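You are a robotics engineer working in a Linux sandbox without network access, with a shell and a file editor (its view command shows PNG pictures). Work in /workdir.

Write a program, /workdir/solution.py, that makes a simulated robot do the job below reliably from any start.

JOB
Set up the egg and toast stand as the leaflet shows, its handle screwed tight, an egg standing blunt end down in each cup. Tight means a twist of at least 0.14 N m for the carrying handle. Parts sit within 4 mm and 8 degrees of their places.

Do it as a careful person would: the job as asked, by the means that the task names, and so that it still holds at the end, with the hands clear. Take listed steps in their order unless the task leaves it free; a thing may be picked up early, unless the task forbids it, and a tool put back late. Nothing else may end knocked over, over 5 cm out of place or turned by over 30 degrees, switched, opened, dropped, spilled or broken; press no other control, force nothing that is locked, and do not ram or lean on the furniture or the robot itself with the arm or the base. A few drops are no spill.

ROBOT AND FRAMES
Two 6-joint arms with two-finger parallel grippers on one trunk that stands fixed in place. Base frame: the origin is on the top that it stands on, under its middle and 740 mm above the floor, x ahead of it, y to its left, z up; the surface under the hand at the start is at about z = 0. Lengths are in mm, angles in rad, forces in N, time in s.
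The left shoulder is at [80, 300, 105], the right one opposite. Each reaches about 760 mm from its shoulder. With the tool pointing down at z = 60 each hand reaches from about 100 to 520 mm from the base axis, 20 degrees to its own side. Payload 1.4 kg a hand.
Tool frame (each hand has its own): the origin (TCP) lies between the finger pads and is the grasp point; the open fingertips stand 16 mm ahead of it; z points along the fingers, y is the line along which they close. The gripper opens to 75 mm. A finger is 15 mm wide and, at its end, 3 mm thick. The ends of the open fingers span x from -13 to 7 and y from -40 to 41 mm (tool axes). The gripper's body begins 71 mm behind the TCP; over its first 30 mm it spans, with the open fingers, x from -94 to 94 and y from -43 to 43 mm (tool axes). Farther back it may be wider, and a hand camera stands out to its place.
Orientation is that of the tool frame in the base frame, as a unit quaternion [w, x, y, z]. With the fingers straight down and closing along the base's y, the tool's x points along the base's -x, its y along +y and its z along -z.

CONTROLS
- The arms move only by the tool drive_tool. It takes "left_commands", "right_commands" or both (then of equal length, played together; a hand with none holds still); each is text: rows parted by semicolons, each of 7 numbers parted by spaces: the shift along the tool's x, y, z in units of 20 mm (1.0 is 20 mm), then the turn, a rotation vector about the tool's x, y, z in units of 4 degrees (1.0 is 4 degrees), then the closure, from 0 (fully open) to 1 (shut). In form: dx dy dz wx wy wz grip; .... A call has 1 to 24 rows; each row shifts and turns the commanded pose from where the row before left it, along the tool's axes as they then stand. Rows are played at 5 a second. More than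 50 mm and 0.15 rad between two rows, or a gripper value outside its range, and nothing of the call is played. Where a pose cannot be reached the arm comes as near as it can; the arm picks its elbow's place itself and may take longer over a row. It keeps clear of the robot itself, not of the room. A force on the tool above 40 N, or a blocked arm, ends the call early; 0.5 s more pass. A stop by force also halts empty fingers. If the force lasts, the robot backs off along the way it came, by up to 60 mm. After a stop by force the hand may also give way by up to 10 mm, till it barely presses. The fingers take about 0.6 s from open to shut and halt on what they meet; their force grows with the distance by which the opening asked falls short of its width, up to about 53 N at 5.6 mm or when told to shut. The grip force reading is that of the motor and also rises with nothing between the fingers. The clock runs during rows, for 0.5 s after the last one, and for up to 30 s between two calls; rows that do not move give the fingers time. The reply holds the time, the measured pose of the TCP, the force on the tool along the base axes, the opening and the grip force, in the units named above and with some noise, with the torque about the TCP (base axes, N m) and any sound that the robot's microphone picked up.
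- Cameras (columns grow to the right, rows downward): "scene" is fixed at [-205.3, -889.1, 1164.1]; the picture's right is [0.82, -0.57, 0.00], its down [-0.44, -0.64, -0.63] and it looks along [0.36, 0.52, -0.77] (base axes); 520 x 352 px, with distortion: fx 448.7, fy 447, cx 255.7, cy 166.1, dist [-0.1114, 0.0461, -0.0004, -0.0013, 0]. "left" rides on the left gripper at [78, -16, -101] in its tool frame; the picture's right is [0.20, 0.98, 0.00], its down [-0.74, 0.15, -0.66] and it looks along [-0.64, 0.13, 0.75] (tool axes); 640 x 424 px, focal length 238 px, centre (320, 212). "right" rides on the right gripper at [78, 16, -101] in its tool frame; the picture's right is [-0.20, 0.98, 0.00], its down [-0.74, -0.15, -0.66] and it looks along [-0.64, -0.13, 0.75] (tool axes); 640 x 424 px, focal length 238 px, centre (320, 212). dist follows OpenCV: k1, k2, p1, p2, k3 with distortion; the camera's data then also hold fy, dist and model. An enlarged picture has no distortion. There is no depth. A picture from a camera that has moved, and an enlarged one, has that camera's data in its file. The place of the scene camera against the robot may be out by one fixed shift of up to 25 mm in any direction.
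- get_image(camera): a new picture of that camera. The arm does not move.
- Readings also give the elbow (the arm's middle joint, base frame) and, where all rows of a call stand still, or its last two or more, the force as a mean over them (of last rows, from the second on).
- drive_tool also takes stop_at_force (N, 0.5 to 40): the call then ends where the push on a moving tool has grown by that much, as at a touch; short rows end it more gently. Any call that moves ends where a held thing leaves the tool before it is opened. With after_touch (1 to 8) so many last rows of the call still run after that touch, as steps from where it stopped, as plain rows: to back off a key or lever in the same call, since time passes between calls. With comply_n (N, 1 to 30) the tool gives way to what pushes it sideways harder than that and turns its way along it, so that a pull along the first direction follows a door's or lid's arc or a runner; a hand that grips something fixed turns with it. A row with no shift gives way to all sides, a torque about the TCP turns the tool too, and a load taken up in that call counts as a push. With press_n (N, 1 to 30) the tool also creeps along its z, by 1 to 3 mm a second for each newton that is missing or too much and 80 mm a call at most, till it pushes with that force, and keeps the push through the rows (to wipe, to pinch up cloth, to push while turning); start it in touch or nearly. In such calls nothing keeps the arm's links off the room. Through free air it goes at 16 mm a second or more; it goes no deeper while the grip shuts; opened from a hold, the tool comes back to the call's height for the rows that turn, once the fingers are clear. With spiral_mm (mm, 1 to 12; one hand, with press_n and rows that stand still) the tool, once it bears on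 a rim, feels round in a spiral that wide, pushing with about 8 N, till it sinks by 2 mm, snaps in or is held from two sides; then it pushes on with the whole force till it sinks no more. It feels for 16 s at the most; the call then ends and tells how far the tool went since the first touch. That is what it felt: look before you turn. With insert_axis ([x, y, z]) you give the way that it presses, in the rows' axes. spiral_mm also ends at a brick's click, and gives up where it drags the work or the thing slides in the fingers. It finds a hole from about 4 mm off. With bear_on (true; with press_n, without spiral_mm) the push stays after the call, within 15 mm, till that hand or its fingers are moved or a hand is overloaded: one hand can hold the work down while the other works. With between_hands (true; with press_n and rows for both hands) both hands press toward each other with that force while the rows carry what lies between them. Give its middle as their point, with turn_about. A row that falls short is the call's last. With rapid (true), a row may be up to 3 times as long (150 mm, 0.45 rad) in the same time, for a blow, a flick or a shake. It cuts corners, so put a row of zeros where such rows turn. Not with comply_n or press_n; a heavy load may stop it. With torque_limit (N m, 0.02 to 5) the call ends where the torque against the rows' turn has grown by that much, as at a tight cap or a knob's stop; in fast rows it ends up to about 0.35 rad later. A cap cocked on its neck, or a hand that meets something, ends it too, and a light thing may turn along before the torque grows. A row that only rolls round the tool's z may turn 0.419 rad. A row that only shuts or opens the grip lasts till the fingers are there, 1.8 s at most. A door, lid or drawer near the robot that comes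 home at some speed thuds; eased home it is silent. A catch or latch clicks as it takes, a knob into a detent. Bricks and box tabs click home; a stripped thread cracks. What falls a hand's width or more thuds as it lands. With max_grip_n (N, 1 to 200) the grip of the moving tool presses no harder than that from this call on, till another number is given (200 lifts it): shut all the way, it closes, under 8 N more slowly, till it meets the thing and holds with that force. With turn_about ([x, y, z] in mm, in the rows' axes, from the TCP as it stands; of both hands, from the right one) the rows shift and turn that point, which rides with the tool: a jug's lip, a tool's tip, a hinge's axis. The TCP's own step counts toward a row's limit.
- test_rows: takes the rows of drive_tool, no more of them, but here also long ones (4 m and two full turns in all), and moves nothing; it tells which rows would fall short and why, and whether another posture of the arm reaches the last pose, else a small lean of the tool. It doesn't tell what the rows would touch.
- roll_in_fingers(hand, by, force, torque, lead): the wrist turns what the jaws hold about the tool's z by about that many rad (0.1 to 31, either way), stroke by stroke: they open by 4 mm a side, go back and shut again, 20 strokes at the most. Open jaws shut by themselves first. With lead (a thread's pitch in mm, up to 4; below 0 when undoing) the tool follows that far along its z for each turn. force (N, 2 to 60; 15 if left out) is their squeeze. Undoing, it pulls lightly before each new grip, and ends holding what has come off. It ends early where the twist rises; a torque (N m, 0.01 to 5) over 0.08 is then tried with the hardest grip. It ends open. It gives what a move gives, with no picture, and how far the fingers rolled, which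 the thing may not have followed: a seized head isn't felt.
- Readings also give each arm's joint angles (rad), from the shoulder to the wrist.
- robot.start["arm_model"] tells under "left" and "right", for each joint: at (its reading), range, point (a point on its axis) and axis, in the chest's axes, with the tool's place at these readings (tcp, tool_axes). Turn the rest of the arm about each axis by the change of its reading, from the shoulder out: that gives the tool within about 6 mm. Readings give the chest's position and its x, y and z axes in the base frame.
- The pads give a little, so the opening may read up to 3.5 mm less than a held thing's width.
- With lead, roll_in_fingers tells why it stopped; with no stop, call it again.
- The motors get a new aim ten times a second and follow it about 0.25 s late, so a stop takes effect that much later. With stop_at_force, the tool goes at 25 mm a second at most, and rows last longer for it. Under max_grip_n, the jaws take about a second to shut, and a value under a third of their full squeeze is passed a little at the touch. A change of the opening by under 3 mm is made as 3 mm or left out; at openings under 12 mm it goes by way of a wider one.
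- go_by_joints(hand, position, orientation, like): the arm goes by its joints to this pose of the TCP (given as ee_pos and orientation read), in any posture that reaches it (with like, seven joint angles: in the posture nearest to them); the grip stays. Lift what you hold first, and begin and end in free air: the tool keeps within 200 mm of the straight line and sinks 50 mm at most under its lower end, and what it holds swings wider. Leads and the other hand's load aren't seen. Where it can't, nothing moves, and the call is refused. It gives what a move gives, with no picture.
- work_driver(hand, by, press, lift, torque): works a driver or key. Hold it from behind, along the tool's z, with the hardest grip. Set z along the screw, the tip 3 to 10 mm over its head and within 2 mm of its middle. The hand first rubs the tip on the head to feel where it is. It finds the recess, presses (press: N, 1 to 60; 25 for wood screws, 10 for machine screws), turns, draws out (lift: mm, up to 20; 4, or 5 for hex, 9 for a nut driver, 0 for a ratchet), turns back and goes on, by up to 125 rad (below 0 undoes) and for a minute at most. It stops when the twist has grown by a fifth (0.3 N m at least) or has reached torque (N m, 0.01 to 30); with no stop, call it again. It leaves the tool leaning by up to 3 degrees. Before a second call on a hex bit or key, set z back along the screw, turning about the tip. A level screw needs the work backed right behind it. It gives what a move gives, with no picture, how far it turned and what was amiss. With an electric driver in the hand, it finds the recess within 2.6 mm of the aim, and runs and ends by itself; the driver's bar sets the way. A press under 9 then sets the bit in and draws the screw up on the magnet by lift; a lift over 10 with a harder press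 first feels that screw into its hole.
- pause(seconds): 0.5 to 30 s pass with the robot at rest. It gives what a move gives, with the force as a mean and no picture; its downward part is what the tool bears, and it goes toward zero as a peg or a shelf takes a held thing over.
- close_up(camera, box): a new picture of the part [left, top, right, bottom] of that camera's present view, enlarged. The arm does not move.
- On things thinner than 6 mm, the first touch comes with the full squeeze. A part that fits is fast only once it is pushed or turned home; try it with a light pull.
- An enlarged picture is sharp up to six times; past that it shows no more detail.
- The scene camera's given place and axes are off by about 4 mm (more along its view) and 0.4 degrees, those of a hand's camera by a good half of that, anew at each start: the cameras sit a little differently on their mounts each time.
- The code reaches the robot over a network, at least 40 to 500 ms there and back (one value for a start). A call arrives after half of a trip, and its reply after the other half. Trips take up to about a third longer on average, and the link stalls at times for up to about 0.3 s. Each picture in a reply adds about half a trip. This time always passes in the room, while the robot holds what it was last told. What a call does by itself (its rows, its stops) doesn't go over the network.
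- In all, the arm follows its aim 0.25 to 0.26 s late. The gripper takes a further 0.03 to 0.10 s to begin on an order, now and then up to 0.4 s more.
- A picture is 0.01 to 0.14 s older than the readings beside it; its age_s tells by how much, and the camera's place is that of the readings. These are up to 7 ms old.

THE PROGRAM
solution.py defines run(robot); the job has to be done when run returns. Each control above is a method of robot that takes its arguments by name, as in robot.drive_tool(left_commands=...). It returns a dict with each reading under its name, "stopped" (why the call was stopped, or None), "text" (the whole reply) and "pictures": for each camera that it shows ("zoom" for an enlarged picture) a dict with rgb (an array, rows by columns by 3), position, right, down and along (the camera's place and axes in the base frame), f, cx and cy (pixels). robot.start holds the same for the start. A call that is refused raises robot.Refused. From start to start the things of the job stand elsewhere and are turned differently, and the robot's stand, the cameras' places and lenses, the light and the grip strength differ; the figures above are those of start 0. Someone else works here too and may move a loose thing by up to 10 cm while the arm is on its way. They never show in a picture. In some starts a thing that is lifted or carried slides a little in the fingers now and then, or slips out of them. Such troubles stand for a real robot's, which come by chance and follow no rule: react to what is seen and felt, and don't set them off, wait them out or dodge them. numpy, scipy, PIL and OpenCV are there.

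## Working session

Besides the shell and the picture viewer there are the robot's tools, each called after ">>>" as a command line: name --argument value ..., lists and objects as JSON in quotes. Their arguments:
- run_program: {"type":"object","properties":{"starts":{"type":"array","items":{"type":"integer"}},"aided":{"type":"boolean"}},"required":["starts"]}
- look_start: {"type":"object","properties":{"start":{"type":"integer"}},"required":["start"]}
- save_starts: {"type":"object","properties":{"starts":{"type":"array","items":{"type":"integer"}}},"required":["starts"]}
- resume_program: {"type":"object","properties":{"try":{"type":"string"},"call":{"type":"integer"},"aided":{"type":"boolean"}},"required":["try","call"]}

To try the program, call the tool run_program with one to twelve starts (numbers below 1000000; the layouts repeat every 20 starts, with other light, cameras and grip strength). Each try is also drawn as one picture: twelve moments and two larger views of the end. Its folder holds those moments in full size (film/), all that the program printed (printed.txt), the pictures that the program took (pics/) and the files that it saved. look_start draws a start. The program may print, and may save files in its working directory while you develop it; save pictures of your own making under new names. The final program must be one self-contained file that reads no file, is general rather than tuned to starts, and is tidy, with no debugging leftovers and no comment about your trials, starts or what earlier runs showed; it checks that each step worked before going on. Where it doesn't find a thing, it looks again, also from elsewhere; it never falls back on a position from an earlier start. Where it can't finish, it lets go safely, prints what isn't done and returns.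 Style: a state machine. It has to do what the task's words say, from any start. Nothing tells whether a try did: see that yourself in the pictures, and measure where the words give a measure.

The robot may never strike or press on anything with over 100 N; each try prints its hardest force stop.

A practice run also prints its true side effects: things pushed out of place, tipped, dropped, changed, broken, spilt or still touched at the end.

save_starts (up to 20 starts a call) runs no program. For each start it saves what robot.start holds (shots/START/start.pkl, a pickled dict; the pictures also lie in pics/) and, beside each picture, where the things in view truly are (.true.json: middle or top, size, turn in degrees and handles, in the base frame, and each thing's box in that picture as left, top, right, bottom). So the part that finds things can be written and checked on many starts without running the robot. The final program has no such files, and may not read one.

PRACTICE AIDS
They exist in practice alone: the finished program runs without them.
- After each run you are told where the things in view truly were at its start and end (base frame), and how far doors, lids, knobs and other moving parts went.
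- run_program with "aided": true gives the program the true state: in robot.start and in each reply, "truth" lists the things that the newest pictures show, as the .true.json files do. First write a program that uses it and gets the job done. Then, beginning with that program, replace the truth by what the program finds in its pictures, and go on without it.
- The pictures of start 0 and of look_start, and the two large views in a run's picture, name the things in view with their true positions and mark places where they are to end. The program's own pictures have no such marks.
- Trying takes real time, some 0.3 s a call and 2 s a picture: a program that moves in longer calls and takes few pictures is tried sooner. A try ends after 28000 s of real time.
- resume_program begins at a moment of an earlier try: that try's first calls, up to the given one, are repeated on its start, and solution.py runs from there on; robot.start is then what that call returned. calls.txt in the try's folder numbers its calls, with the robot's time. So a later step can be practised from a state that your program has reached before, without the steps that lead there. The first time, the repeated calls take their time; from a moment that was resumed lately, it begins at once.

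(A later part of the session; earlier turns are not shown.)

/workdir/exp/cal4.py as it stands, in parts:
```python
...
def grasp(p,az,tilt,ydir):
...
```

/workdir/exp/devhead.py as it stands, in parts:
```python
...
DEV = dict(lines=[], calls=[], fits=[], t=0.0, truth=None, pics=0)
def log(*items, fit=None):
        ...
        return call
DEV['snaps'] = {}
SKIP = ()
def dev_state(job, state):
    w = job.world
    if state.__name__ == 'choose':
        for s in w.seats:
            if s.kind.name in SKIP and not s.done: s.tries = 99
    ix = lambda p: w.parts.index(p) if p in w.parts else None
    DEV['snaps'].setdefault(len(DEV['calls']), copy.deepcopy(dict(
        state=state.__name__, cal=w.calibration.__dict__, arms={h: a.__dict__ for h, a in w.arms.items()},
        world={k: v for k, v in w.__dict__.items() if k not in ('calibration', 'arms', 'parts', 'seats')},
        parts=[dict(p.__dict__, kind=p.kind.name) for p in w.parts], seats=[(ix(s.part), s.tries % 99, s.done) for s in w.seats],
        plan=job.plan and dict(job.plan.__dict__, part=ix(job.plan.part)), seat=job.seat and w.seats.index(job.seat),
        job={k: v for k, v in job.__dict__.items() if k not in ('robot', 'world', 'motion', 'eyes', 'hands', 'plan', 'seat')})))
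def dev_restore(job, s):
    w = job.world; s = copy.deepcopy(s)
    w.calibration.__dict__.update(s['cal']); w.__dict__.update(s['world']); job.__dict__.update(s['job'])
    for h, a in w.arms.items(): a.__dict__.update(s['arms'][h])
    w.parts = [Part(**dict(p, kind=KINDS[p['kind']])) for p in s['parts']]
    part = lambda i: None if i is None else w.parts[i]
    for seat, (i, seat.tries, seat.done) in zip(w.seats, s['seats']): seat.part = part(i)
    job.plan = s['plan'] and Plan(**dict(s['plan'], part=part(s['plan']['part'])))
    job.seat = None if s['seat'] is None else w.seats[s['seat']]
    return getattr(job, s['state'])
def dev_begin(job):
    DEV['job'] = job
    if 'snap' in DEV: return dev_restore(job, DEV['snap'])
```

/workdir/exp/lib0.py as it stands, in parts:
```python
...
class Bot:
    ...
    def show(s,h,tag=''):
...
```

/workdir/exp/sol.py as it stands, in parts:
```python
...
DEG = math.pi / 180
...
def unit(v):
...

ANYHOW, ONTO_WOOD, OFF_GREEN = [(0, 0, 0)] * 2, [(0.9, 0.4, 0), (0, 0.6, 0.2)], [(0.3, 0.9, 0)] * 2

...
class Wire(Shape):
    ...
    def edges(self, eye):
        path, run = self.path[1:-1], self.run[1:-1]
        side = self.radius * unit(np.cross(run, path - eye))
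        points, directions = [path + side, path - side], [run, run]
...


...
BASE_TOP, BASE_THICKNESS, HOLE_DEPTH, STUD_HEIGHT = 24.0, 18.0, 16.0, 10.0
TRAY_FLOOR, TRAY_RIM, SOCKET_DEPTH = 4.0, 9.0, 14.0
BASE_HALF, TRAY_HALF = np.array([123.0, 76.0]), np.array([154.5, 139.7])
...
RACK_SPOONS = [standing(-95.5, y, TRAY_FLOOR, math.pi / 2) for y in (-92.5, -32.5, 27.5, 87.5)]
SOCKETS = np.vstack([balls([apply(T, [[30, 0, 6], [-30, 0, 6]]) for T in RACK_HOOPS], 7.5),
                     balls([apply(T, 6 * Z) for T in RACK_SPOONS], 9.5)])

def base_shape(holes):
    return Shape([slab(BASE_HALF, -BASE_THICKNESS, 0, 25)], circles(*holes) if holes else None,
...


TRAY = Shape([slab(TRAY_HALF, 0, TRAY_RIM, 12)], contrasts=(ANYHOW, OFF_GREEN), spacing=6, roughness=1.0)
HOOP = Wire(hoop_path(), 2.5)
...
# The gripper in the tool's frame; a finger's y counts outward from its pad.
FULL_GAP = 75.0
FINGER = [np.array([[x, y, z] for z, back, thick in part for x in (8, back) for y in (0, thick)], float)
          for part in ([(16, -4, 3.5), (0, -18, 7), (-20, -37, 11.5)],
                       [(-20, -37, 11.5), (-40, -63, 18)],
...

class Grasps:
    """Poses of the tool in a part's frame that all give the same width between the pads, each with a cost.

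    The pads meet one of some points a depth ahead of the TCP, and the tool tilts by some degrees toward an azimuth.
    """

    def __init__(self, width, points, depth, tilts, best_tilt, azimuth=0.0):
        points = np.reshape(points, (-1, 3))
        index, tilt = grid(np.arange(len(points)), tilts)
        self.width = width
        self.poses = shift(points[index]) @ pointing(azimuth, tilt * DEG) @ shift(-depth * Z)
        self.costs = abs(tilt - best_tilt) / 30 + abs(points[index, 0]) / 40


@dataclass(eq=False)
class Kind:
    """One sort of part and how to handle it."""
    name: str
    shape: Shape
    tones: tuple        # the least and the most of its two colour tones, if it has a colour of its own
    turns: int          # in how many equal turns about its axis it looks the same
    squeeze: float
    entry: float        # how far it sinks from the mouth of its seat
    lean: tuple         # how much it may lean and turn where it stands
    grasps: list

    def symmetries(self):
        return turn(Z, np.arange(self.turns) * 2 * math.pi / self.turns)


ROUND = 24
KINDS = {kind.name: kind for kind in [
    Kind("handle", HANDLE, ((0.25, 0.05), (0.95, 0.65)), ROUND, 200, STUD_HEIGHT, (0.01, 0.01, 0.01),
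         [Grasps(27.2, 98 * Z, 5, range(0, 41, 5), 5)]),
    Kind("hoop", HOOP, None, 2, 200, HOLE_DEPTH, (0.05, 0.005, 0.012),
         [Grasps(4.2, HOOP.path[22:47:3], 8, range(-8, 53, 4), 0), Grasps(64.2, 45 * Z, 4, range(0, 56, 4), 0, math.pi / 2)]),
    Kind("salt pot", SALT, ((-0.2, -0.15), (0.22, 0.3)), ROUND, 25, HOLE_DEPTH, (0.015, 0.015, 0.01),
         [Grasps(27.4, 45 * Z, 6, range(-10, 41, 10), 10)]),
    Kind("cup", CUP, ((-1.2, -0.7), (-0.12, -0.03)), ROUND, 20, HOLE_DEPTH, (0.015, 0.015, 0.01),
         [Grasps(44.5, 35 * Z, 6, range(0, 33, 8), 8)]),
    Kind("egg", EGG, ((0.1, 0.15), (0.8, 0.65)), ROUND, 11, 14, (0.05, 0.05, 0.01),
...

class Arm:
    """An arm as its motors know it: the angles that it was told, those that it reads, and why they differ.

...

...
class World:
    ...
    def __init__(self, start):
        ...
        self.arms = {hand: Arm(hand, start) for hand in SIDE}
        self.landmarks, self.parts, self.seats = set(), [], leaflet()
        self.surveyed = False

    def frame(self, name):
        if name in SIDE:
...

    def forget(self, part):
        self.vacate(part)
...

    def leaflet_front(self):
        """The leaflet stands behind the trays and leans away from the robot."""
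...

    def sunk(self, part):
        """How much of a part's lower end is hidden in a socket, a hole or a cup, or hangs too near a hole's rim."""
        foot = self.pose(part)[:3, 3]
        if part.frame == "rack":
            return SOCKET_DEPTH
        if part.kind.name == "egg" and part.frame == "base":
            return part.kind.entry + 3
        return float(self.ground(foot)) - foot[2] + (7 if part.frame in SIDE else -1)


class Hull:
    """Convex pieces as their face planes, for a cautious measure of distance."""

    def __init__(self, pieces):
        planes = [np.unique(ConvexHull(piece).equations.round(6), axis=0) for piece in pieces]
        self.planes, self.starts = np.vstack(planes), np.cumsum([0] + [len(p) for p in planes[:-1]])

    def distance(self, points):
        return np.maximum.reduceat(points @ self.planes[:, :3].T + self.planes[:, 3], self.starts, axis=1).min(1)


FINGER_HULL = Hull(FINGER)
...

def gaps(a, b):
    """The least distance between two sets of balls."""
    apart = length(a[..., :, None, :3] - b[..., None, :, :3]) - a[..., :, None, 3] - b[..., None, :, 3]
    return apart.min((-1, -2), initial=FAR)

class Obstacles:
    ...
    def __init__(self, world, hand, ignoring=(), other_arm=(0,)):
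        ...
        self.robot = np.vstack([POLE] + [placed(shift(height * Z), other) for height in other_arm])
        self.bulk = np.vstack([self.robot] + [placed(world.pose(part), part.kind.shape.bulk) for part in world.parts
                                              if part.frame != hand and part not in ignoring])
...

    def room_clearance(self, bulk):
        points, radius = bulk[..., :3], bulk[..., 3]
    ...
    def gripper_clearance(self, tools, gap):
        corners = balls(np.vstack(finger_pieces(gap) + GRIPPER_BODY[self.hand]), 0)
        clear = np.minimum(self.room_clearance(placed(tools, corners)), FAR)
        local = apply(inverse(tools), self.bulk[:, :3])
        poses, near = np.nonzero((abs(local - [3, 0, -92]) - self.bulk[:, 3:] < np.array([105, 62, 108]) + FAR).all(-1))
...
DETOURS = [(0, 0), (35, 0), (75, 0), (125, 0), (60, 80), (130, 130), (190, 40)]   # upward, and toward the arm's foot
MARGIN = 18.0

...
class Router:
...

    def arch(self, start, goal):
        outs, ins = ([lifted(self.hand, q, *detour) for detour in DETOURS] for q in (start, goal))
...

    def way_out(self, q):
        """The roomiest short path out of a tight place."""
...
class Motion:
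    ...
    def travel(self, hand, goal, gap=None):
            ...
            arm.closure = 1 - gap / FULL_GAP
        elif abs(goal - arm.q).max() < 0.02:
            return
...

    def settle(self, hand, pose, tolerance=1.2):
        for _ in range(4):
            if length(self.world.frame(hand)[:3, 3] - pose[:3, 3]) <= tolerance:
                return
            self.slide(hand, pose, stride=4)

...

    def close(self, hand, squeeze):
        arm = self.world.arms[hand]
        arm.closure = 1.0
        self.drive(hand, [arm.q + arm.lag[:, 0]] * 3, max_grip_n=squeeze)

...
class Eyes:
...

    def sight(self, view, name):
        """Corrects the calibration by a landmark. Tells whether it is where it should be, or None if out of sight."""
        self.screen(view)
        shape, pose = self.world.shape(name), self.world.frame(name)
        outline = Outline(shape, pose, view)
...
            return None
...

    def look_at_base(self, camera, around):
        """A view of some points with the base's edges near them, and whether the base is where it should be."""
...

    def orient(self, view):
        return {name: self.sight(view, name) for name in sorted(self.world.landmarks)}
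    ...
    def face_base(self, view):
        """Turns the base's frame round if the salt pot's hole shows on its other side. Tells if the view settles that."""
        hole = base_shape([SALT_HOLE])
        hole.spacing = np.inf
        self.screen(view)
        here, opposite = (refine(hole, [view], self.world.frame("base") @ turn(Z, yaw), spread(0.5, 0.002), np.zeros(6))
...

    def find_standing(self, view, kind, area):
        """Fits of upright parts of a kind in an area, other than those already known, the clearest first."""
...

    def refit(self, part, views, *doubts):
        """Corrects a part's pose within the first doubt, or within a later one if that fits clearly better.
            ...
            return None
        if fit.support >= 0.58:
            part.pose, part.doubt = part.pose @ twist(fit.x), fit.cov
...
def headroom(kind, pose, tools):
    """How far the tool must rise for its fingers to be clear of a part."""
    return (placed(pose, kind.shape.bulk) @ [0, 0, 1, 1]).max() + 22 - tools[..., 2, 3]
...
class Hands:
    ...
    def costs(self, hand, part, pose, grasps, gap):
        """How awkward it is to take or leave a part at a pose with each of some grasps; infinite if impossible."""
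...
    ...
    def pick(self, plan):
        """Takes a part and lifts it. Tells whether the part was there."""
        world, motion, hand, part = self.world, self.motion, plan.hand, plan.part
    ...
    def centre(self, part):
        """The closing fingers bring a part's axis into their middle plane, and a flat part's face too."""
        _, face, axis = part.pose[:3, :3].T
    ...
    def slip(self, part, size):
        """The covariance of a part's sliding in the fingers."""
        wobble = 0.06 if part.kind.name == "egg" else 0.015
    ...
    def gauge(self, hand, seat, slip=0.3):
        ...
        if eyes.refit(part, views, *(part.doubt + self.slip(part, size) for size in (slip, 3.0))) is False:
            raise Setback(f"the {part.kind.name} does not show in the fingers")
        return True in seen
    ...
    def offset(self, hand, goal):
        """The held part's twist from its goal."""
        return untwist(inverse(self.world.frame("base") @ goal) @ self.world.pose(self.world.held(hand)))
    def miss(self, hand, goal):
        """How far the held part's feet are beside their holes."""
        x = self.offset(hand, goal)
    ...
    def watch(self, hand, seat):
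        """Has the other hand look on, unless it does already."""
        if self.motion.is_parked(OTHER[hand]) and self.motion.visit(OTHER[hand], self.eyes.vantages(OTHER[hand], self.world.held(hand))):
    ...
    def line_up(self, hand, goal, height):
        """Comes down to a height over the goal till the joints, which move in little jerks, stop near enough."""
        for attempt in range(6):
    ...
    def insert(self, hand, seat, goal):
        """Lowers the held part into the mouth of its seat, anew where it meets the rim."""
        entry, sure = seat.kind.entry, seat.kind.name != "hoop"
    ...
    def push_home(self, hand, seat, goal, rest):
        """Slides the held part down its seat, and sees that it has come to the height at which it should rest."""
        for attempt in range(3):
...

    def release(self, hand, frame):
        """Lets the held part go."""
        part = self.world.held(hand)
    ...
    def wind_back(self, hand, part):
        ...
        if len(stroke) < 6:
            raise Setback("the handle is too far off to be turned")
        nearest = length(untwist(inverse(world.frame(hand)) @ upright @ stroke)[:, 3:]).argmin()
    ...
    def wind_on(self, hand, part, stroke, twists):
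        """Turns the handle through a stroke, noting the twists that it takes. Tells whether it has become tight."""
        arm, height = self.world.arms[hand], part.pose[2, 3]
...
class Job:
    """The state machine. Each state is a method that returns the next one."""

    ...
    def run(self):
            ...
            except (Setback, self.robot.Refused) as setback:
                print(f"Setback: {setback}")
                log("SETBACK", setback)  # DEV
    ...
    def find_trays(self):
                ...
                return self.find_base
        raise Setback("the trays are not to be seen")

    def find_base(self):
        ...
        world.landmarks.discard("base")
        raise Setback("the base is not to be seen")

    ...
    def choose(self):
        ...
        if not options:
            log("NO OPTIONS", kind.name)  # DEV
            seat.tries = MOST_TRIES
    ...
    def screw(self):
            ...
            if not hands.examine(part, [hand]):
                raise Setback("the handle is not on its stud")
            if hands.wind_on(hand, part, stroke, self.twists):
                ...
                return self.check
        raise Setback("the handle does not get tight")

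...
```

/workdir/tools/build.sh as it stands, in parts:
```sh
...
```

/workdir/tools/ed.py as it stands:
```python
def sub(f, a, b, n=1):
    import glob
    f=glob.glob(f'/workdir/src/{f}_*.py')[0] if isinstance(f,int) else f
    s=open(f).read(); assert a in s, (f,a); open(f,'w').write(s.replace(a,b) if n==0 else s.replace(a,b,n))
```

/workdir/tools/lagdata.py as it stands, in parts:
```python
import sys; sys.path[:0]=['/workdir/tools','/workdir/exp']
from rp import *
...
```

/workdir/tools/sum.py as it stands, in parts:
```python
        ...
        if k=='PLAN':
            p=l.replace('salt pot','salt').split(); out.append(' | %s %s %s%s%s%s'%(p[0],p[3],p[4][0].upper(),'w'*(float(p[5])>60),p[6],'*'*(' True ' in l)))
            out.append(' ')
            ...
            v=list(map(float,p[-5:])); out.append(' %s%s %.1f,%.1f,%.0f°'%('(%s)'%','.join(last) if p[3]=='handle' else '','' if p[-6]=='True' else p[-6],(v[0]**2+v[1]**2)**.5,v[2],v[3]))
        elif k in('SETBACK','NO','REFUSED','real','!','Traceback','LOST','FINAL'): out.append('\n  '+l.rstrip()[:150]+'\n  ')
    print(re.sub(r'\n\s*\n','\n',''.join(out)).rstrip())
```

```bash
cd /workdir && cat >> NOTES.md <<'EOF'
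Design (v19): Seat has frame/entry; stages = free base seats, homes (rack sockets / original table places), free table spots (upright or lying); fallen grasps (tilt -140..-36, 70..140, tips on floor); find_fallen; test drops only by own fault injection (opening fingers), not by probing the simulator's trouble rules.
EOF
python3 - <<'EOF'
import sys; sys.path[:0]=['/workdir/tools']
from ed import sub
def between(f,a,b,new):
    import glob
    f=glob.glob(f'/workdir/src/{f}_*.py')[0]; s=open(f).read(); i=s.index(a); j=s.index(b,i) if b else len(s); open(f,'w').write(s[:i]+new+s[j:])
# ---- shapes
sub(2,'''        path, run = self.path[1:-1], self.run[1:-1]
        side =''','''        seen = np.cumsum(length(np.cross(self.run, unit(self.path - eye))) ** 2 * 1.3)
        apart = 1 + np.flatnonzero(np.diff(seen[:-1].astype(int)))
        path, run = self.path[apart], self.run[apart]
        side =''')
sub(2,'ANYHOW, ONTO_WOOD, OFF_GREEN = [(0, 0, 0)] * 2, [(0.9, 0.4, 0), (0, 0.6, 0.2)], [(0.3, 0.9, 0)] * 2',
'ANYHOW, BRIGHTER, OFF_GREEN = [(0, 0, 0)] * 2, [(1, 0, 0)] * 2, [(0.3, 0.9, 0)] * 2\nONTO_WOOD = [(0.9, 0.4, 0), (0, 0.6, 0.2)]')
sub(2,'TRAY_FLOOR, TRAY_RIM, SOCKET_DEPTH = 4.0, 9.0, 14.0','TRAY_FLOOR, TRAY_RIM = 4.0, 9.0')
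between(2,'SOCKETS = np.vstack','def base_shape','\n\n')
sub(2,'''TRAY = Shape(''','''def holes_alone(holes, contrast):
    return Shape([circles(*holes)[0]], circles(*holes), contrasts=(contrast, ANYHOW), spacing=np.inf)


TRAY = Shape(''')
sub(7,'''        hole = base_shape([SALT_HOLE])
        hole.spacing = np.inf
''','''        hole = holes_alone([SALT_HOLE], ONTO_WOOD)
''')
# ---- world
between(5,'class Grasps:','class Arm:','''class Grasps:
    """Poses of the tool in a part's frame that all give the same width between the pads, each with a cost.

    The pads meet one of some points a depth ahead of the TCP, and the tool tilts by some degrees toward an azimuth.
    """

    def __init__(self, width, points, depth, tilts, best_tilt, azimuth=0.0):
        points = np.reshape(points, (-1, 3))
        index, tilt = grid(np.arange(len(points)), tilts)
        self.width = width
        self.poses = shift(points[index]) @ pointing(azimuth, tilt * DEG) @ shift(-self.contact(depth, tilt * DEG))
        self.costs = abs(tilt - best_tilt) / 30 + abs(points[index, 0]) / 40

    def contact(self, depth, tilt):
        return depth * Z


class SideGrasps(Grasps):
    """Grasps of a part that lies on its side. The depth tells how far the fingertips reach below its axis."""

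    def __init__(self, width, heights, depth, azimuth=0.0):
        tilts = [-135, -120, -105, -90, -75, *range(-62, -29, 4), 75, 90, 105, 120, 135]
        super().__init__(width, np.outer(heights, Z), depth, tilts, 0, azimuth)
        self.costs /= 3

    def contact(self, depth, tilt):
        down = np.outer(-np.sign(tilt) * np.cos(tilt), X) + np.outer(abs(np.sin(tilt)), Z)
        return np.outer(2.5 + 5.5 * np.clip(3 * down[:, 0], -1, 1), X) + FINGERTIP * Z - depth * down


def resting(shape, axis, angle):
    """The pose of a shape that is tipped over on a level surface, with its middle over the origin."""
    T = turn(axis, angle * DEG) @ shift(-shape.middle)
    return raised(T, -apply(T, np.vstack(shape.pieces))[:, 2].min())


@dataclass(eq=False)
class Kind:
    """One sort of part and how to handle it."""
    name: str
    shape: Shape
    tones: tuple        # the least and the most of its two colour tones, if it has a colour of its own
    turns: int          # in how many equal turns about its axis it looks the same
    squeeze: float
    lean: tuple         # how much it may lean and turn where it stands
    falls: tuple        # by how many degrees it tips when it falls; on a bare surface by the first
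    grasps: list
    side_grasps: Grasps

    def symmetries(self):
        return turn(Z, np.arange(self.turns) * 2 * math.pi / self.turns)


ROUND, HARD = 24, 200
KINDS = {kind.name: kind for kind in [
    Kind("handle", HANDLE, ((0.25, 0.05), (0.95, 0.65)), ROUND, HARD, (0.01, 0.01, 0.01), (88, 72),
         [Grasps(27.2, 98 * Z, 5, range(0, 41, 5), 5)], SideGrasps(27.2, [96], 9)),
    Kind("hoop", HOOP, None, 2, HARD, (0.05, 0.005, 0.012), (90, 70, 50, 30, 110, 8),
         [Grasps(4.2, HOOP.path[22:47:3], 8, range(-8, 53, 4), 0), Grasps(64.2, 45 * Z, 4, range(0, 56, 4), 0, math.pi / 2)],
         SideGrasps(64.2, [48], 2.0, math.pi / 2)),
    Kind("salt pot", SALT, ((-0.2, -0.15), (0.22, 0.3)), ROUND, 25, (0.015, 0.015, 0.01), (90,),
         [Grasps(27.4, 45 * Z, 6, range(-10, 41, 10), 10)], SideGrasps(27.4, [40], 9)),
    Kind("cup", CUP, ((-1.2, -0.7), (-0.12, -0.03)), ROUND, 20, (0.015, 0.015, 0.01), (75, 95, 180, 25),
         [Grasps(44.5, 35 * Z, 6, range(0, 33, 8), 8)], SideGrasps(44.5, [35], 10)),
    Kind("egg", EGG, ((0.1, 0.15), (0.8, 0.65)), ROUND, 11, (0.05, 0.05, 0.01), (95, 60, 25, 130, 165),
         [Grasps(40.5, 25 * Z, 8, range(0, 25, 8), 8)], SideGrasps(40.5, [24], 10)),
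    Kind("spoon", SPOON, None, 2, HARD, (0.035, 0.035, 0.05), (91, 72, 110, 50),
         [Grasps(4.0, 87 * Z, 5, range(0, 56, 5), 15)], SideGrasps(8.4, [52], 3.5, math.pi / 2))]}


@dataclass(eq=False)
class Part:
    """A part with its pose in the frame of what holds it: the table, the rack, the base or a hand."""
    kind: Kind
    frame: str
    pose: np.ndarray
    doubt: np.ndarray = None
    width: float = None

    def is_fallen(self):
        return self.frame not in SIDE and tilt_of(self.pose) > 0.3


@dataclass(eq=False)
class Seat:
    """A place for a part on the base, the rack or the table."""
    kind: Kind
    frame: str
    pose: np.ndarray
    entry: float = 0.0  # how far the part sinks from the seat's mouth
    holes: tuple = ()
    part: Part = None
    tries: int = 0
    done: bool = False


def leaflet():
    """The seats on the base in the leaflet's order."""
    def sunk(name, holes, yaw=0.0):
        return Seat(KINDS[name], "base", standing(*np.mean(holes, 0)[:2], -HOLE_DEPTH, yaw), HOLE_DEPTH, holes)

    return ([Seat(KINDS["handle"], "base", np.eye(4), STUD_HEIGHT)] + [sunk("hoop", pair, math.pi / 2) for pair in HOOP_HOLES]
            + [sunk("salt pot", [SALT_HOLE])] + [sunk("cup", [hole]) for hole in CUP_HOLES]
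            + [Seat(KINDS["egg"], "base", standing(x, y, 12), 14) for x, y, _, _ in CUP_HOLES]
            + [sunk("spoon", [hole]) for hole in SPOON_HOLES])


def rack_sockets():
    def socket(name, pose, depth, radius, legs):
        return Seat(KINDS[name], "rack", pose, depth, [(*apply(pose, [x, 0, depth]), radius) for x in legs])

    return ([socket("hoop", pose, 12, 3.5, (-30, 30)) for pose in RACK_HOOPS]
            + [socket("spoon", pose, 14, 5.5, (0,)) for pose in RACK_SPOONS])


''')
sub(2,'FULL_GAP = 75.0','FULL_GAP, FINGERTIP = 75.0, 16.0')
sub(2,'[(16, -4, 3.5),','[(FINGERTIP, -4, 3.5),')
sub(5,'''        self.landmarks, self.parts, self.seats = set(), [], leaflet()
        self.surveyed = False
''','''        self.landmarks, self.parts, self.seats = set(), [], leaflet()
        self.holders = rack_sockets()   # and the eggs' rings, once these are found
        self.last_seen, self.surveyed = {}, False
''')
between(5,'    def forget(self','    def leaflet_front','''    def missing(self, kind):
        return sum(seat.kind is kind for seat in self.seats) - sum(part.kind is kind for part in self.parts)

    def forget(self, part):
        self.last_seen[part.kind.name] = self.pose(part)[:3, 3] * [1, 1, 0]
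        self.vacate(part)
        self.parts.remove(part)

    def vacate(self, part):
        for seat in self.seats + self.holders:
            if seat.part is part:
                seat.part, seat.done = None, False

    def free_seats(self, kind):
        return [seat for seat in self.seats + self.holders if seat.kind is kind and not seat.part]

    def shape(self, landmark, close=False):
        """What is to be seen of a landmark; from close by, the rack's free sockets tell more than its rim."""
        holes = [hole for seat in self.seats + self.holders if seat.frame == landmark and not seat.part for hole in seat.holes]
        if landmark == "base":
            return base_shape(holes)
        return holes_alone(holes, BRIGHTER) if close and holes else TRAY

    def bulk(self, ignoring=()):
        """Balls for the parts, the rack's sockets and the eggs' rings."""
        bulk = [placed(self.pose(part), part.kind.shape.bulk) for part in self.parts if part not in ignoring]
        for seat in self.holders if "rack" in self.landmarks else []:
            bulk += [placed(self.frame(seat.frame), balls([x, y, z - r - 3], r + 4)) for x, y, z, r in seat.holes]
            bulk += [] if seat.holes else [placed(self.pose(seat), balls(ring(16, 3, 10), 3))]
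        return np.vstack([POLE] + bulk)

''')
between(5,'    def sunk(self','class Hull:','''    def sunk(self, part):
        """How much of a part's lower end is hidden in a socket, a hole or a cup, or is too near its rim to tell from it."""
        for seat in self.seats[1:] + self.holders:
            if seat.kind is part.kind:
                offset = inverse(self.pose(seat)) @ self.pose(part)
                if length(offset[:2, 3]) < 10 and tilt_of(offset) < 0.3:
                    return seat.entry + 4 - offset[2, 3]
        return -1.0

    def free_spots(self, hand, ignoring=()):
        """The two roomiest level places within an arm's easy reach."""
        spots = box(np.arange(140, self.leaflet_front() - 70, 25), np.arange(-620, 260, 25), [0])
        spots = spots[abs(length((spots - ARM_FOOT[hand])[:, :2]) - 350) < 90]
        heights = self.ground(spots[:, None] + lathe((0, 30), (0, 60), count=10))
        spots[:, 2] = heights.max(1)
        room = gaps(balls(spots, 0)[:, None], self.bulk(ignoring), 150) - 15 * np.ptp(heights, axis=1) - 4 * spots[:, 2]
        best = spots[room.argmax()]
        return best, spots[np.where(length(spots - best) > 90, room, -np.inf).argmax()]


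''')
sub(5,'''def gaps(a, b):''','''def gaps(a, b, most=FAR):''')
sub(5,'initial=FAR)','initial=most)')
between(5,'        self.bulk = np.vstack([self.robot]','    def room_clearance','''        self.bulk = np.vstack([self.robot, world.bulk([world.held(hand), *ignoring])])

''')
sub(5,'''        corners = balls(np.vstack(finger_pieces(gap) + GRIPPER_BODY[self.hand]), 0)
        clear = np.minimum(self.room_clearance(placed(tools, corners)), FAR)
''','''        corners = np.vstack(finger_pieces(gap) + GRIPPER_BODY[self.hand])
        may_touch = corners[:, 2] == FINGERTIP
        clear = np.minimum(self.room_clearance(placed(tools, balls(corners, -8.0 * may_touch))), FAR)
''')
# ---- motion: cruise height
sub(6,'MARGIN = 18.0','MARGIN, CRUISE = 18.0, 80.0')
between(6,'    def arch(self','    def way_out','''    def detours(self, q, far):
        """Places over an end of a way; on a far way only those high enough to pass over small things that were moved."""
        places = np.array([lifted(self.hand, q, *detour) for detour in DETOURS])
        under = balls(FINGERTIP * Z, 0) if self.load is None else self.load
        heights = placed(forward(self.hand, places), under)[..., 2].min(1)
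        return places[heights >= min(CRUISE, heights.max())] if far else places

    def arch(self, start, goal):
        far = length((forward(self.hand, start) - forward(self.hand, goal))[:2, 3]) > 60
        paths = [self.through(start, a, b, goal) for a in self.detours(start, far) for b in self.detours(goal, far)]
        return self.best(sorted(paths, key=len))

''')
sub(6,'''        paths = [self.through(start, a, b, goal) for a in self.detours(start, far) for b in self.detours(goal, far)]
        return self.best(sorted(paths, key=len))''','''        outs, ins = self.detours(start, far), self.detours(goal, far)
        return self.best(sorted([self.through(start, a, b, goal) for a in outs for b in ins], key=len))''')
# ---- eyes
sub(7,'def sight(self, view, name):','def sight(self, view, name, close=False):')
sub(7,'''        shape, pose = self.world.shape(name), self.world.frame(name)
        outline = Outline(shape, pose, view)
        if len(outline.uv) < 16 or name != "base" and outline.share < 0.3:''','''        shape, pose = self.world.shape(name, close), self.world.frame(name)
        outline = Outline(shape, pose, view)
        if len(outline.uv) < 16 or shape is TRAY and outline.share < 0.3:''')
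between(7,'    def look_at_base(','    def orient(','''    def look_at(self, camera, name, around):
        """A close view of some points with the nearest edges of a landmark, and whether that is where it should be."""
        if name not in self.world.landmarks:
            return self.look(camera, around), None
        view, pose = self.imagine(camera), self.world.frame(name)
        self.screen(view)
        outline = Outline(self.world.shape(name, close=True), pose, view)
        nearest = np.argsort(length((outline.uv - view.project(around).mean(0)) / view.size))[:50]
        view = self.look(camera, np.vstack([around, apply(pose, outline.points[nearest])]))
        return view, self.sight(view, name, close=True)

''')
between(7,'    def find_standing(','    def refit(','''    def is_new(self, pose, kind, others=()):
        """Whether a pose is apart from the known parts and from other poses."""
        taken = [apply(self.world.pose(part), part.kind.shape.middle) for part in self.world.parts]
        taken += [apply(other, kind.shape.middle) for other in others]
        return all(length(point - apply(pose, kind.shape.middle)) > (28 if kind.tones else 12) for point in taken)

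    def find_standing(self, view, kind, area):
        """Fits of upright parts of a kind in an area, other than those already known, the clearest first."""
        self.screen(view)
        fits = []
        for _, pose in scan(kind.shape, view, [standing(0, 0, TRAY_FLOOR)], area, tile=90, keep=12):
            ray = pose[:3, 3] - view.pose[:3, 3]
            pose[:3, 3] += ray / ray[2] * (self.world.ground(pose[:3, 3]) - TRAY_FLOOR)
            fit = refine(kind.shape, [view], pose, spread([3, 3, 0.7], 0.01), np.zeros(6))
            if (fit.support >= 0.76 and self.is_like(kind, fit, view) and Outline(kind.shape, fit.pose, view).share > 0.55
                    and self.is_new(fit.pose, kind, [other.pose for other in fits])):
                log("found", kind.name, view.camera, fit.pose[:3, 3], fit.support, fit=(fit, [view]))  # DEV
                fits.append(fit)
        return sorted(fits, key=lambda fit: -fit.support)

    def find_fallen(self, views, kind, area):
        """The best fit, borne out by several views, of a part that lies or leans anyhow in an area; or None."""
        shape, rated = kind.shape, [(0.68, None)]
        attitudes = [standing(0, 0, TRAY_RIM, yaw * DEG) @ resting(shape, X, fall)
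                     for fall in kind.falls for yaw in range(0, 360, 8 if shape.middle[2] > 40 else 20)]
        for view in views:
            view.pose = self.calibration.camera(view)
            self.screen(view)
        for view in views:
            for _, pose in scan(shape, view, attitudes, area, tile=100, keep=6):
                ray = unit(apply(inverse(pose), view.pose[:3, 3]) - shape.middle)
                doubt = spread(3, [0.15, 0.15, 0.2 if kind.turns < ROUND else 0.01], shift(shape.middle))
                fit = refine(shape, views, pose, doubt + np.pad(15 ** 2 * np.outer(ray, ray), (0, 3)))
                if fit.support > 0.45:
                    fit = refine(shape, views, fit.pose, doubt / 2)
                    shares = sorted(Outline(shape, fit.pose, other).share for other in views)
                    log("  fallen?", kind.name, apply(fit.pose, shape.middle), tilt_of(fit.pose) / DEG, fit.supports, np.array(shares), [self.is_like(kind, fit, other) for other in views], fit=(fit, views))  # DEV
                    if shares[-2] > 0.3 and self.is_new(fit.pose, kind) and any(self.is_like(kind, fit, v) for v in views):
                        rated.append((fit.support * min(1.0, 0.4 + shares[-1]), fit))
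        return max(rated, key=lambda item: item[0])[1]

''')
sub(7,'def refit(self, part, views, *doubts):','def refit(self, part, views, *doubts, support=0.55):')
sub(7,'fit.support >= 0.58','fit.support >= support',0)
open('/workdir/tools/ed.py','a').write('''def between(f,a,b,new):
    import glob
    f=glob.glob(f'/workdir/src/{f}_*.py')[0] if isinstance(f,int) else f
    s=open(f).read(); i=s.index(a); j=s.index(b,i) if b else len(s); open(f,'w').write(s[:i]+new+s[j:])
''')
EOF
cat > src/8_hands.py <<'EOF'
# ---------------------------------------------------------------- handling parts

HOVER = 2.5
TIGHT = 0.27    # N m beyond what the running thread takes
THREAD_START = 4.0
TAKING_SLACK, LEAVING_SLACK = 16.0, 8.0
TOO_AWKWARD = 8.0
NUDGES = [(0, 0, 0), (0, 0, 0), (0, 1, 0), (0, -1, 0), (1, 0, 0), (-1, 0, 0)]   # of the aim, after each miss


def opening(width, slack):
    return min(width + slack, FULL_GAP)


def headroom(kind, pose, tools):
    """How far the tool must rise for its fingers to be clear of a part."""
    return (placed(pose, kind.shape.bulk) @ [0, 0, 1, 1]).max() + 22 - tools[..., 2, 3] + 15 * (tilt_of(pose) > 0.3)


@dataclass(eq=False)
class Plan:
    """Which hand takes which part, with the tool at which pose in the part's frame, and to which seat."""
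    cost: float
    hand: str
    part: Part
    grasp: np.ndarray
    width: float
    seat: Seat


class Hands:
    """Picks parts up and puts them into seats. A goal is a seat with the very turn that the held part is to get."""

    def __init__(self, world, motion, eyes):
        self.world, self.motion, self.eyes, self.calibration = world, motion, eyes, world.calibration

    # ---- choosing a grasp

    def costs(self, hand, part, pose, grasps, gap):
        """How awkward it is to take or leave a part at a pose with each of some grasps; infinite if impossible."""
        tools = (pose @ grasps).reshape(-1, 4, 4)
        costs, rise = np.full(len(tools), np.inf), headroom(part.kind, pose, tools)
        path = [self.calibration.joints(hand, raised(tools, rise * share)) for share in (0, 0.25, 0.6, 1)]
        room = np.minimum(joint_room(path[0]), joint_room(path[2]))
        able = np.flatnonzero((room > 0) & (joint_room(path[3]) > -0.02) & (tools[:, 2, 2] < -0.4))
        if len(able):
            obstacles = Obstacles(self.world, hand, ignoring=[part], other_arm=())
            clear = np.min([obstacles.clearance(q[able], gap) for q in path], axis=0)
            reach = length(tools[able, :3, 3] - ARM_FOOT[hand])
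            sight_lines = np.linspace(apply(pose, 14 * Z), apply(tools[able], CAMERA_PLACE[hand]), 16, axis=1)[:, 2:]
            awkward = (9 * np.exp(-room[able] / 0.035) + 5 * np.exp(-clear / 4.5) + np.exp(-clear / 15)
                       + (reach / 500) ** 2 + abs(path[0][able, 4:]) @ [0.6, 0.1] + 0.6 * obstacles.blocks(sight_lines))
            costs[able] = np.where(clear > -3, awkward, np.inf)
            DEV["cost"] = room[able], clear, reach  # DEV
        return costs.reshape(grasps.shape[:-2])

    def plans(self, hand, parts, seat):
        """For each part the best ways of taking it that also suit a seat."""
        kind, goal = seat.kind, self.world.pose(seat)
        for family in kind.grasps + [kind.side_grasps] * any(part.is_fallen() for part in parts):
            grasps = kind.symmetries() @ family.poses[:, None]
            leaving = self.costs(hand, parts[0], goal, grasps, opening(family.width, LEAVING_SLACK)).min(1)
            able = leaving < TOO_AWKWARD
            for part in parts if able.any() else []:
                taking = self.costs(hand, part, self.world.pose(part), grasps[able], opening(family.width, TAKING_SLACK))
                total = np.where(taking < TOO_AWKWARD, taking + (family.costs + 1.5 * leaving)[able, None], np.inf)
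                if np.isfinite(total.min()):
                    yield Plan(total.min(), hand, part, grasps[able].reshape(-1, 4, 4)[total.argmin()], family.width, seat)

    def best_plan(self, parts, seat):
        return min((plan for hand in SIDE for plan in self.plans(hand, parts, seat)), key=lambda plan: plan.cost, default=None)

    def aim(self, hand, seat):
        """Of the turns in which the held part fits a seat, the one that suits the arm best: its cost and the goal."""
        part, turns = self.world.held(hand), seat.kind.symmetries()
        costs = self.costs(hand, part, self.world.pose(seat), turns @ inverse(part.pose), part.width)
        return costs.min(), replace(seat, pose=seat.pose @ turns[costs.argmin()])

    # ---- taking

    def looseness(self, part):
        """The covariance of a part's play where it stands or lies."""
        if part.is_fallen():
            return spread(0.7, 0.03, shift(part.kind.shape.middle))
        return spread(0.5, part.kind.lean, shift(max(self.world.sunk(part), 0) / 2 * Z))

    def spot(self, view, part, distance):
        """Sees whether a part is still about where it was, and where exactly."""
        doubt = self.calibration.doubt(view, part.frame, part.pose) + self.looseness(part)
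        level = turn(-untwist(self.world.pose(part))[3:])
        return self.eyes.refit(part, [view], *(doubt + spread([d, d, 0.3], 0.005, level) for d in (0.4 * distance, distance)))

    def is_undisturbed(self, hand, part, distance):
        """Looks whether a part, and the loose ones near it, are still where they were."""
        view = self.eyes.look(hand)
        self.eyes.orient(view)
        near = [other for other in self.world.parts if other.frame == "table" and other is not part
                and length((other.pose - self.world.pose(part))[:2, 3]) < 160 and self.eyes.share(view, other) > 0.8]
        gone = [other for other in [part] + near if self.spot(view, other, distance) is False]
        for other in gone:
            self.world.forget(other)
        return not gone

    def reach_for(self, plan):
        """Brings the open fingers round a part."""
        world, motion, hand, part = self.world, self.motion, plan.hand, plan.part
        rise = headroom(part.kind, world.pose(part), world.pose(part) @ plan.grasp)
        above = self.calibration.joints(hand, raised(world.pose(part) @ plan.grasp, rise))
        motion.travel(hand, above, gap=opening(plan.width, TAKING_SLACK))
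        if self.is_undisturbed(hand, part, 5):
            motion.slide(hand, raised(world.pose(part) @ plan.grasp, rise - 3), world.pose(part) @ plan.grasp, stride=7)
            if self.is_undisturbed(hand, part, 3):
                motion.settle(hand, world.pose(part) @ plan.grasp, 2.0, free=not part.is_fallen())
                return
        raise Setback(f"the {part.kind.name} or a part near it is not where it was")

    def pick(self, plan):
        """Takes a part and lifts it."""
        world, motion, hand, part = self.world, self.motion, plan.hand, plan.part
        self.reach_for(plan)
        if part.is_fallen():
            motion.slide(hand, raised(world.pose(part) @ plan.grasp, -3), stride=2, free=False)
        world.vacate(part)
        world.attach(part, hand)
        part.width = plan.width
        motion.close(hand, part.kind.squeeze)
        log("gripped", part.kind.name, world.arms[hand].gap, untwist(part.pose @ plan.grasp)[:3])  # DEV
        self.centre(part)
        self.check_grip(hand)
        motion.rise(hand, 30, stride=6, free=False)
        dev_drop(self, hand, "lift")  # DEV
        self.check_grip(hand)

    def centre(self, part):
        """The closing fingers bring a part's axis into their middle plane, and a flat part's face too."""
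        _, face, axis = part.pose[:3, :3].T
        facing = face * np.sign(face[1]) if part.width < 6 else unit(Y - axis[1] * axis)
        pose = turn(np.cross(facing, Y)) @ part.pose
        part.pose = shift(-pose[1, 3] * Y) @ pose
        part.doubt = self.slip(part, 1.0) + (spread(2, 0.02) if part.doubt is None else part.doubt)

    def slip(self, part, size):
        """The covariance of a part's sliding in the fingers."""
        wobble = 0.06 if part.kind.name == "egg" else 0.015
        return size ** 2 * spread([1.5, 0.6, 1.5], [wobble, 0.05, wobble], inverse(part.pose) @ shift(6 * Z))

    def check_grip(self, hand, part=None):
        part = part or self.world.held(hand)
        if abs(self.world.arms[hand].gap - part.width) > 2.2 + 0.06 * part.width:
            raise Setback(f"the {part.kind.name} is not in the fingers as it should be")

    # ---- seating

    def gauge(self, hand, goal, slip=0.3):
        """Measures the held part against its goal, with each camera that sees it. Tells if one of them saw the seat."""
        part, world, eyes = self.world.held(hand), self.world, self.eyes
        mouth = apply(world.pose(goal), box((-45, 45), (-45, 45), [goal.entry]))
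        around = np.vstack([mouth, apply(world.pose(part), part.kind.shape.corners)])
        cameras = [hand] + [camera for camera in (OTHER[hand], "scene") if eyes.would_show(camera, part)]
        views, seen = zip(*(eyes.look_at(camera, goal.frame, around) for camera in cameras))
        if False in seen and True not in seen:
            raise Setback(f"the {goal.frame} is not where it was")
        views = [view for view, anchored in zip(views, seen) if anchored or view.camera == hand]
        if eyes.refit(part, views, *(part.doubt + self.slip(part, size) for size in (slip, 3.0))) is False:
            if not eyes.refit(part, views, self.slip(part, 7.0), self.slip(part, 7.0)):
                raise Setback(f"the {part.kind.name} does not show in the fingers")
        return True in seen

    def tool_for(self, hand, goal, height):
        """The tool's pose that holds the part this high over its goal."""
        return raised(self.world.pose(goal) @ inverse(self.world.held(hand).pose), height)

    def offset(self, hand, goal):
        """The held part's twist from its goal."""
        return untwist(inverse(self.world.pose(goal)) @ self.world.pose(self.world.held(hand)))

    def miss(self, hand, goal):
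        """How far the held part's feet are beside their holes."""
        x = self.offset(hand, goal)
        return math.hypot(x[0], abs(x[1]) + (30 * abs(x[5]) if goal.kind.name == "hoop" else 0))

    def carry(self, hand, seat):
        """Brings the held part over a seat, and gives its goal there."""
        part = self.world.held(hand)
        self.eyes.refit(part, [self.eyes.look(hand)], part.doubt, part.doubt + self.slip(part, 4.0), support=0.7)
        for _ in range(3):
            cost, goal = self.aim(hand, seat)
            if not np.isfinite(cost):
                break
            tool = self.tool_for(hand, goal, seat.entry + 16)
            self.motion.travel(hand, self.calibration.joints(hand, tool))
            dev_drop(self, hand, "carry")  # DEV
            self.check_grip(hand)
            self.gauge(hand, goal, 1.0)
            change = untwist(inverse(tool) @ self.tool_for(hand, goal, seat.entry + 16))
            if length(change[:3]) < 6 and length(change[3:]) < 0.12:
                return goal
        raise Setback(f"the {seat.kind.name} cannot be seated as it is held")

    def watch(self, hand, goal):
        """Has the other hand look on, unless it does already."""
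        other = OTHER[hand]
        if self.motion.is_parked(other) and self.motion.visit(other, self.eyes.vantages(other, self.world.held(hand))):
            log("watch", self.world.arms[other].q)  # DEV
            self.gauge(hand, goal, 1.0)

    def line_up(self, hand, goal, height):
        """Comes down to a height over the goal till the joints, which move in little jerks, stop near enough."""
        for attempt in range(5):
            if self.offset(hand, goal)[2] < height + 3:
                self.motion.slide(hand, self.tool_for(hand, goal, height + 5), stride=4)
            self.motion.slide(hand, self.tool_for(hand, goal, height), stride=2.5)
            log("  lined", self.offset(hand, goal)[:3], 1000 * self.offset(hand, goal)[3:])  # DEV
            if self.miss(hand, goal) < 0.7 + 0.1 * attempt:
                return

    def insert(self, hand, goal):
        """Lowers the held part into the mouth of its seat, anew where it meets the rim."""
        sure, misses = goal.kind.name != "hoop", 0
        for attempt in range(8):
            aim = replace(goal, pose=goal.pose @ shift(NUDGES[misses % len(NUDGES)]))
            if not sure:
                self.watch(hand, goal)
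            self.line_up(hand, aim, goal.entry + HOVER)
            sure = self.gauge(hand, goal) and attempt < 2
            log("hover", self.offset(hand, goal)[:3], 1000 * self.offset(hand, goal)[3:])  # DEV
            if self.miss(hand, aim) > 1.1 + 0.1 * attempt:
                continue
            self.motion.slide(hand, self.tool_for(hand, aim, goal.entry - 7), stride=2, free=False)
            log("tap", self.offset(hand, goal)[:3], 1000 * self.offset(hand, goal)[3:], self.world.arms[hand].force)  # DEV
            if self.offset(hand, goal)[2] < goal.entry - 3:
                return
            self.motion.slide(hand, self.tool_for(hand, goal, goal.entry + HOVER + 6), stride=4, free=False)
            sure, misses = False, misses + 1
        raise Setback(f"the {goal.kind.name} does not go in")

    def push_home(self, hand, goal):
        """Slides the held part down its seat, and sees that it has come to the height at which it should rest."""
        rest = THREAD_START if goal.kind.name == "handle" else 0.0
        for attempt in range(3):
            self.motion.slide(hand, self.tool_for(hand, goal, rest - 1.5 - 2 * attempt), stride=3, free=False)
            log("home", self.offset(hand, goal)[:3], 1000 * self.offset(hand, goal)[3:], self.world.arms[hand].force)  # DEV
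            if not rest + 1.5 < self.offset(hand, goal)[2] < rest + 8:
                break
        self.motion.ease(hand)
        self.gauge(hand, goal, 1.0)
        log("rests", self.offset(hand, goal)[:3], 1000 * self.offset(hand, goal)[3:])  # DEV
        if self.offset(hand, goal)[2] > (2 * rest + goal.entry) / 3 + 0.5 or self.miss(hand, goal) > 4:
            raise Setback(f"the {goal.kind.name} does not go home")

    def set_down(self, hand, goal):
        """Lowers the held part onto the table."""
        self.motion.slide(hand, self.tool_for(hand, goal, goal.entry + 4), stride=4)
        self.motion.slide(hand, self.tool_for(hand, goal, -3), stride=2, free=False)
        self.motion.ease(hand)

    def release(self, hand, frame):
        """Lets the held part go."""
        part = self.world.held(hand)
        self.world.attach(part, frame)
        self.motion.open(hand, opening(part.width, LEAVING_SLACK))

    def withdraw(self, hand, part):
        self.motion.rise(hand, headroom(part.kind, self.world.pose(part), self.world.frame(hand)), stride=7)

    def examine(self, part, cameras):
        """Measures a part that was put down. Tells whether it is there, or None if no camera shows its place."""
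        around = apply(self.world.pose(part), np.vstack([box((-50, 50), (-50, 50), [10]), part.kind.shape.corners]))
        views = [self.eyes.look_at(camera, part.frame, around) for camera in cameras if self.eyes.would_show(camera, part)]
        return self.measure(part, [view for view, anchored in views if anchored is not False])

    def measure(self, part, views):
        return self.eyes.refit(part, views, self.looseness(part) + spread([0.3, 0.3, 1.5], 0.01),
                               4 * self.looseness(part) + spread(3, 0.03))

    # ---- screwing

    def stroke(self, hand, part):
        """The grasps of the handle's knob in the longest clockwise stroke that a hand can make."""
        upright = self.world.frame("base") @ shift(part.pose[2, 3] * Z)
        ahead = bearing(upright[:3, 3] - ARM_FOOT[hand]) - yaw_of(upright)
        strokes = turn(Z, ahead + np.arange(1.82, -1.83, -0.14)) @ part.kind.grasps[0].poses[1:, None]
        able = joint_room(self.calibration.joints(hand, upright @ strokes)) > 0.05
        best = np.argmax(able.sum(1) - np.arange(len(able)))
        return strokes[best, able[best]]

    def wind_back(self, hand, part, stroke):
        """Takes the open fingers round the knob to the start of a stroke."""
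        tools = self.world.frame("base") @ shift(part.pose[2, 3] * Z) @ stroke
        nearest = length(untwist(inverse(self.world.frame(hand)) @ tools)[:, 3:]).argmin()
        self.motion.open(hand, opening(part.width, TAKING_SLACK))
        self.motion.follow(hand, self.calibration.joints(hand, tools[nearest::-1]))

    def wind_on(self, hand, part, stroke, twists):
        """Turns the handle through a stroke, noting the twists that it takes. Tells whether it has become tight."""
        arm, height = self.world.arms[hand], part.pose[2, 3]
        tools = self.world.frame("base") @ shift(height * Z) @ stroke
        self.motion.settle(hand, tools[0], 2.0)
        self.motion.close(hand, part.kind.squeeze)
        self.check_grip(hand, part)
        path, stiff = self.calibration.joints(hand, raised(tools[1:], -2.5)), 0
        while len(path) and stiff < 2:
            rows = 1 if stiff else 2 if height < 0.9 else 4 if height < 1.8 else 13
            self.motion.follow(hand, path[:rows], free=False)
            path = path[rows:]
            running = np.median(twists) if len(twists) > 3 else 0.12
            stiff = stiff + 1 if arm.torque[2] - running > TIGHT else 0
            twists.append(arm.torque[2])
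        log("stroke", height, np.array(twists[-9:]))  # DEV
        self.motion.ease(hand)
        return stiff == 2


EOF
cat > src/9_job.py <<'EOF'
# ---------------------------------------------------------------- searching

LOOSE = {"handle": "rack", "egg": "tray", "cup": "tray", "salt pot": "tray"}
TRAY_AREAS = {"rack": (120, 500, -150, 330), "tray": (120, 500, -750, -300)}


class Search:
    """Looks for landmarks and parts, and from elsewhere if they do not show."""

    def __init__(self, world, motion, eyes, hands):
        self.world, self.motion, self.eyes, self.hands = world, motion, eyes, hands

    def view_from(self, hand, target, distance, side=Z, roll=None, around=None):
        self.motion.park(OTHER[hand])
        self.motion.visit(hand, self.eyes.viewpoints(hand, target, distance, side, roll, count=4))
        return self.view(hand, around)

    def view(self, camera, around=None):
        view = self.eyes.look(camera, around)
        self.eyes.orient(view)
        return view

    def trays(self):
        world, eyes = self.world, self.eyes
        for yaw in (None, 0.0, -0.7, 0.6):
            if yaw is not None:
                self.motion.park("left", min(yaw, 0.0))
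                self.motion.park("right", yaw)
            view = eyes.first["scene"] if yaw is None else eyes.look("scene")
            for name in sorted(TRAY_AREAS.keys() - world.landmarks):
                eyes.find_landmark(view, name, TRAY_AREAS[name], np.arange(-24, 25, 3) * DEG)
            if world.landmarks >= TRAY_AREAS.keys():
                return
        raise Setback("the trays are not to be seen")

    def base(self):
        """Finds the base and which way it faces, and gives the views that were taken for it."""
        world, eyes = self.world, self.eyes
        between = (world.frame("rack")[:3, 3] + world.frame("tray")[:3, 3]) / 2
        faced, views = False, []
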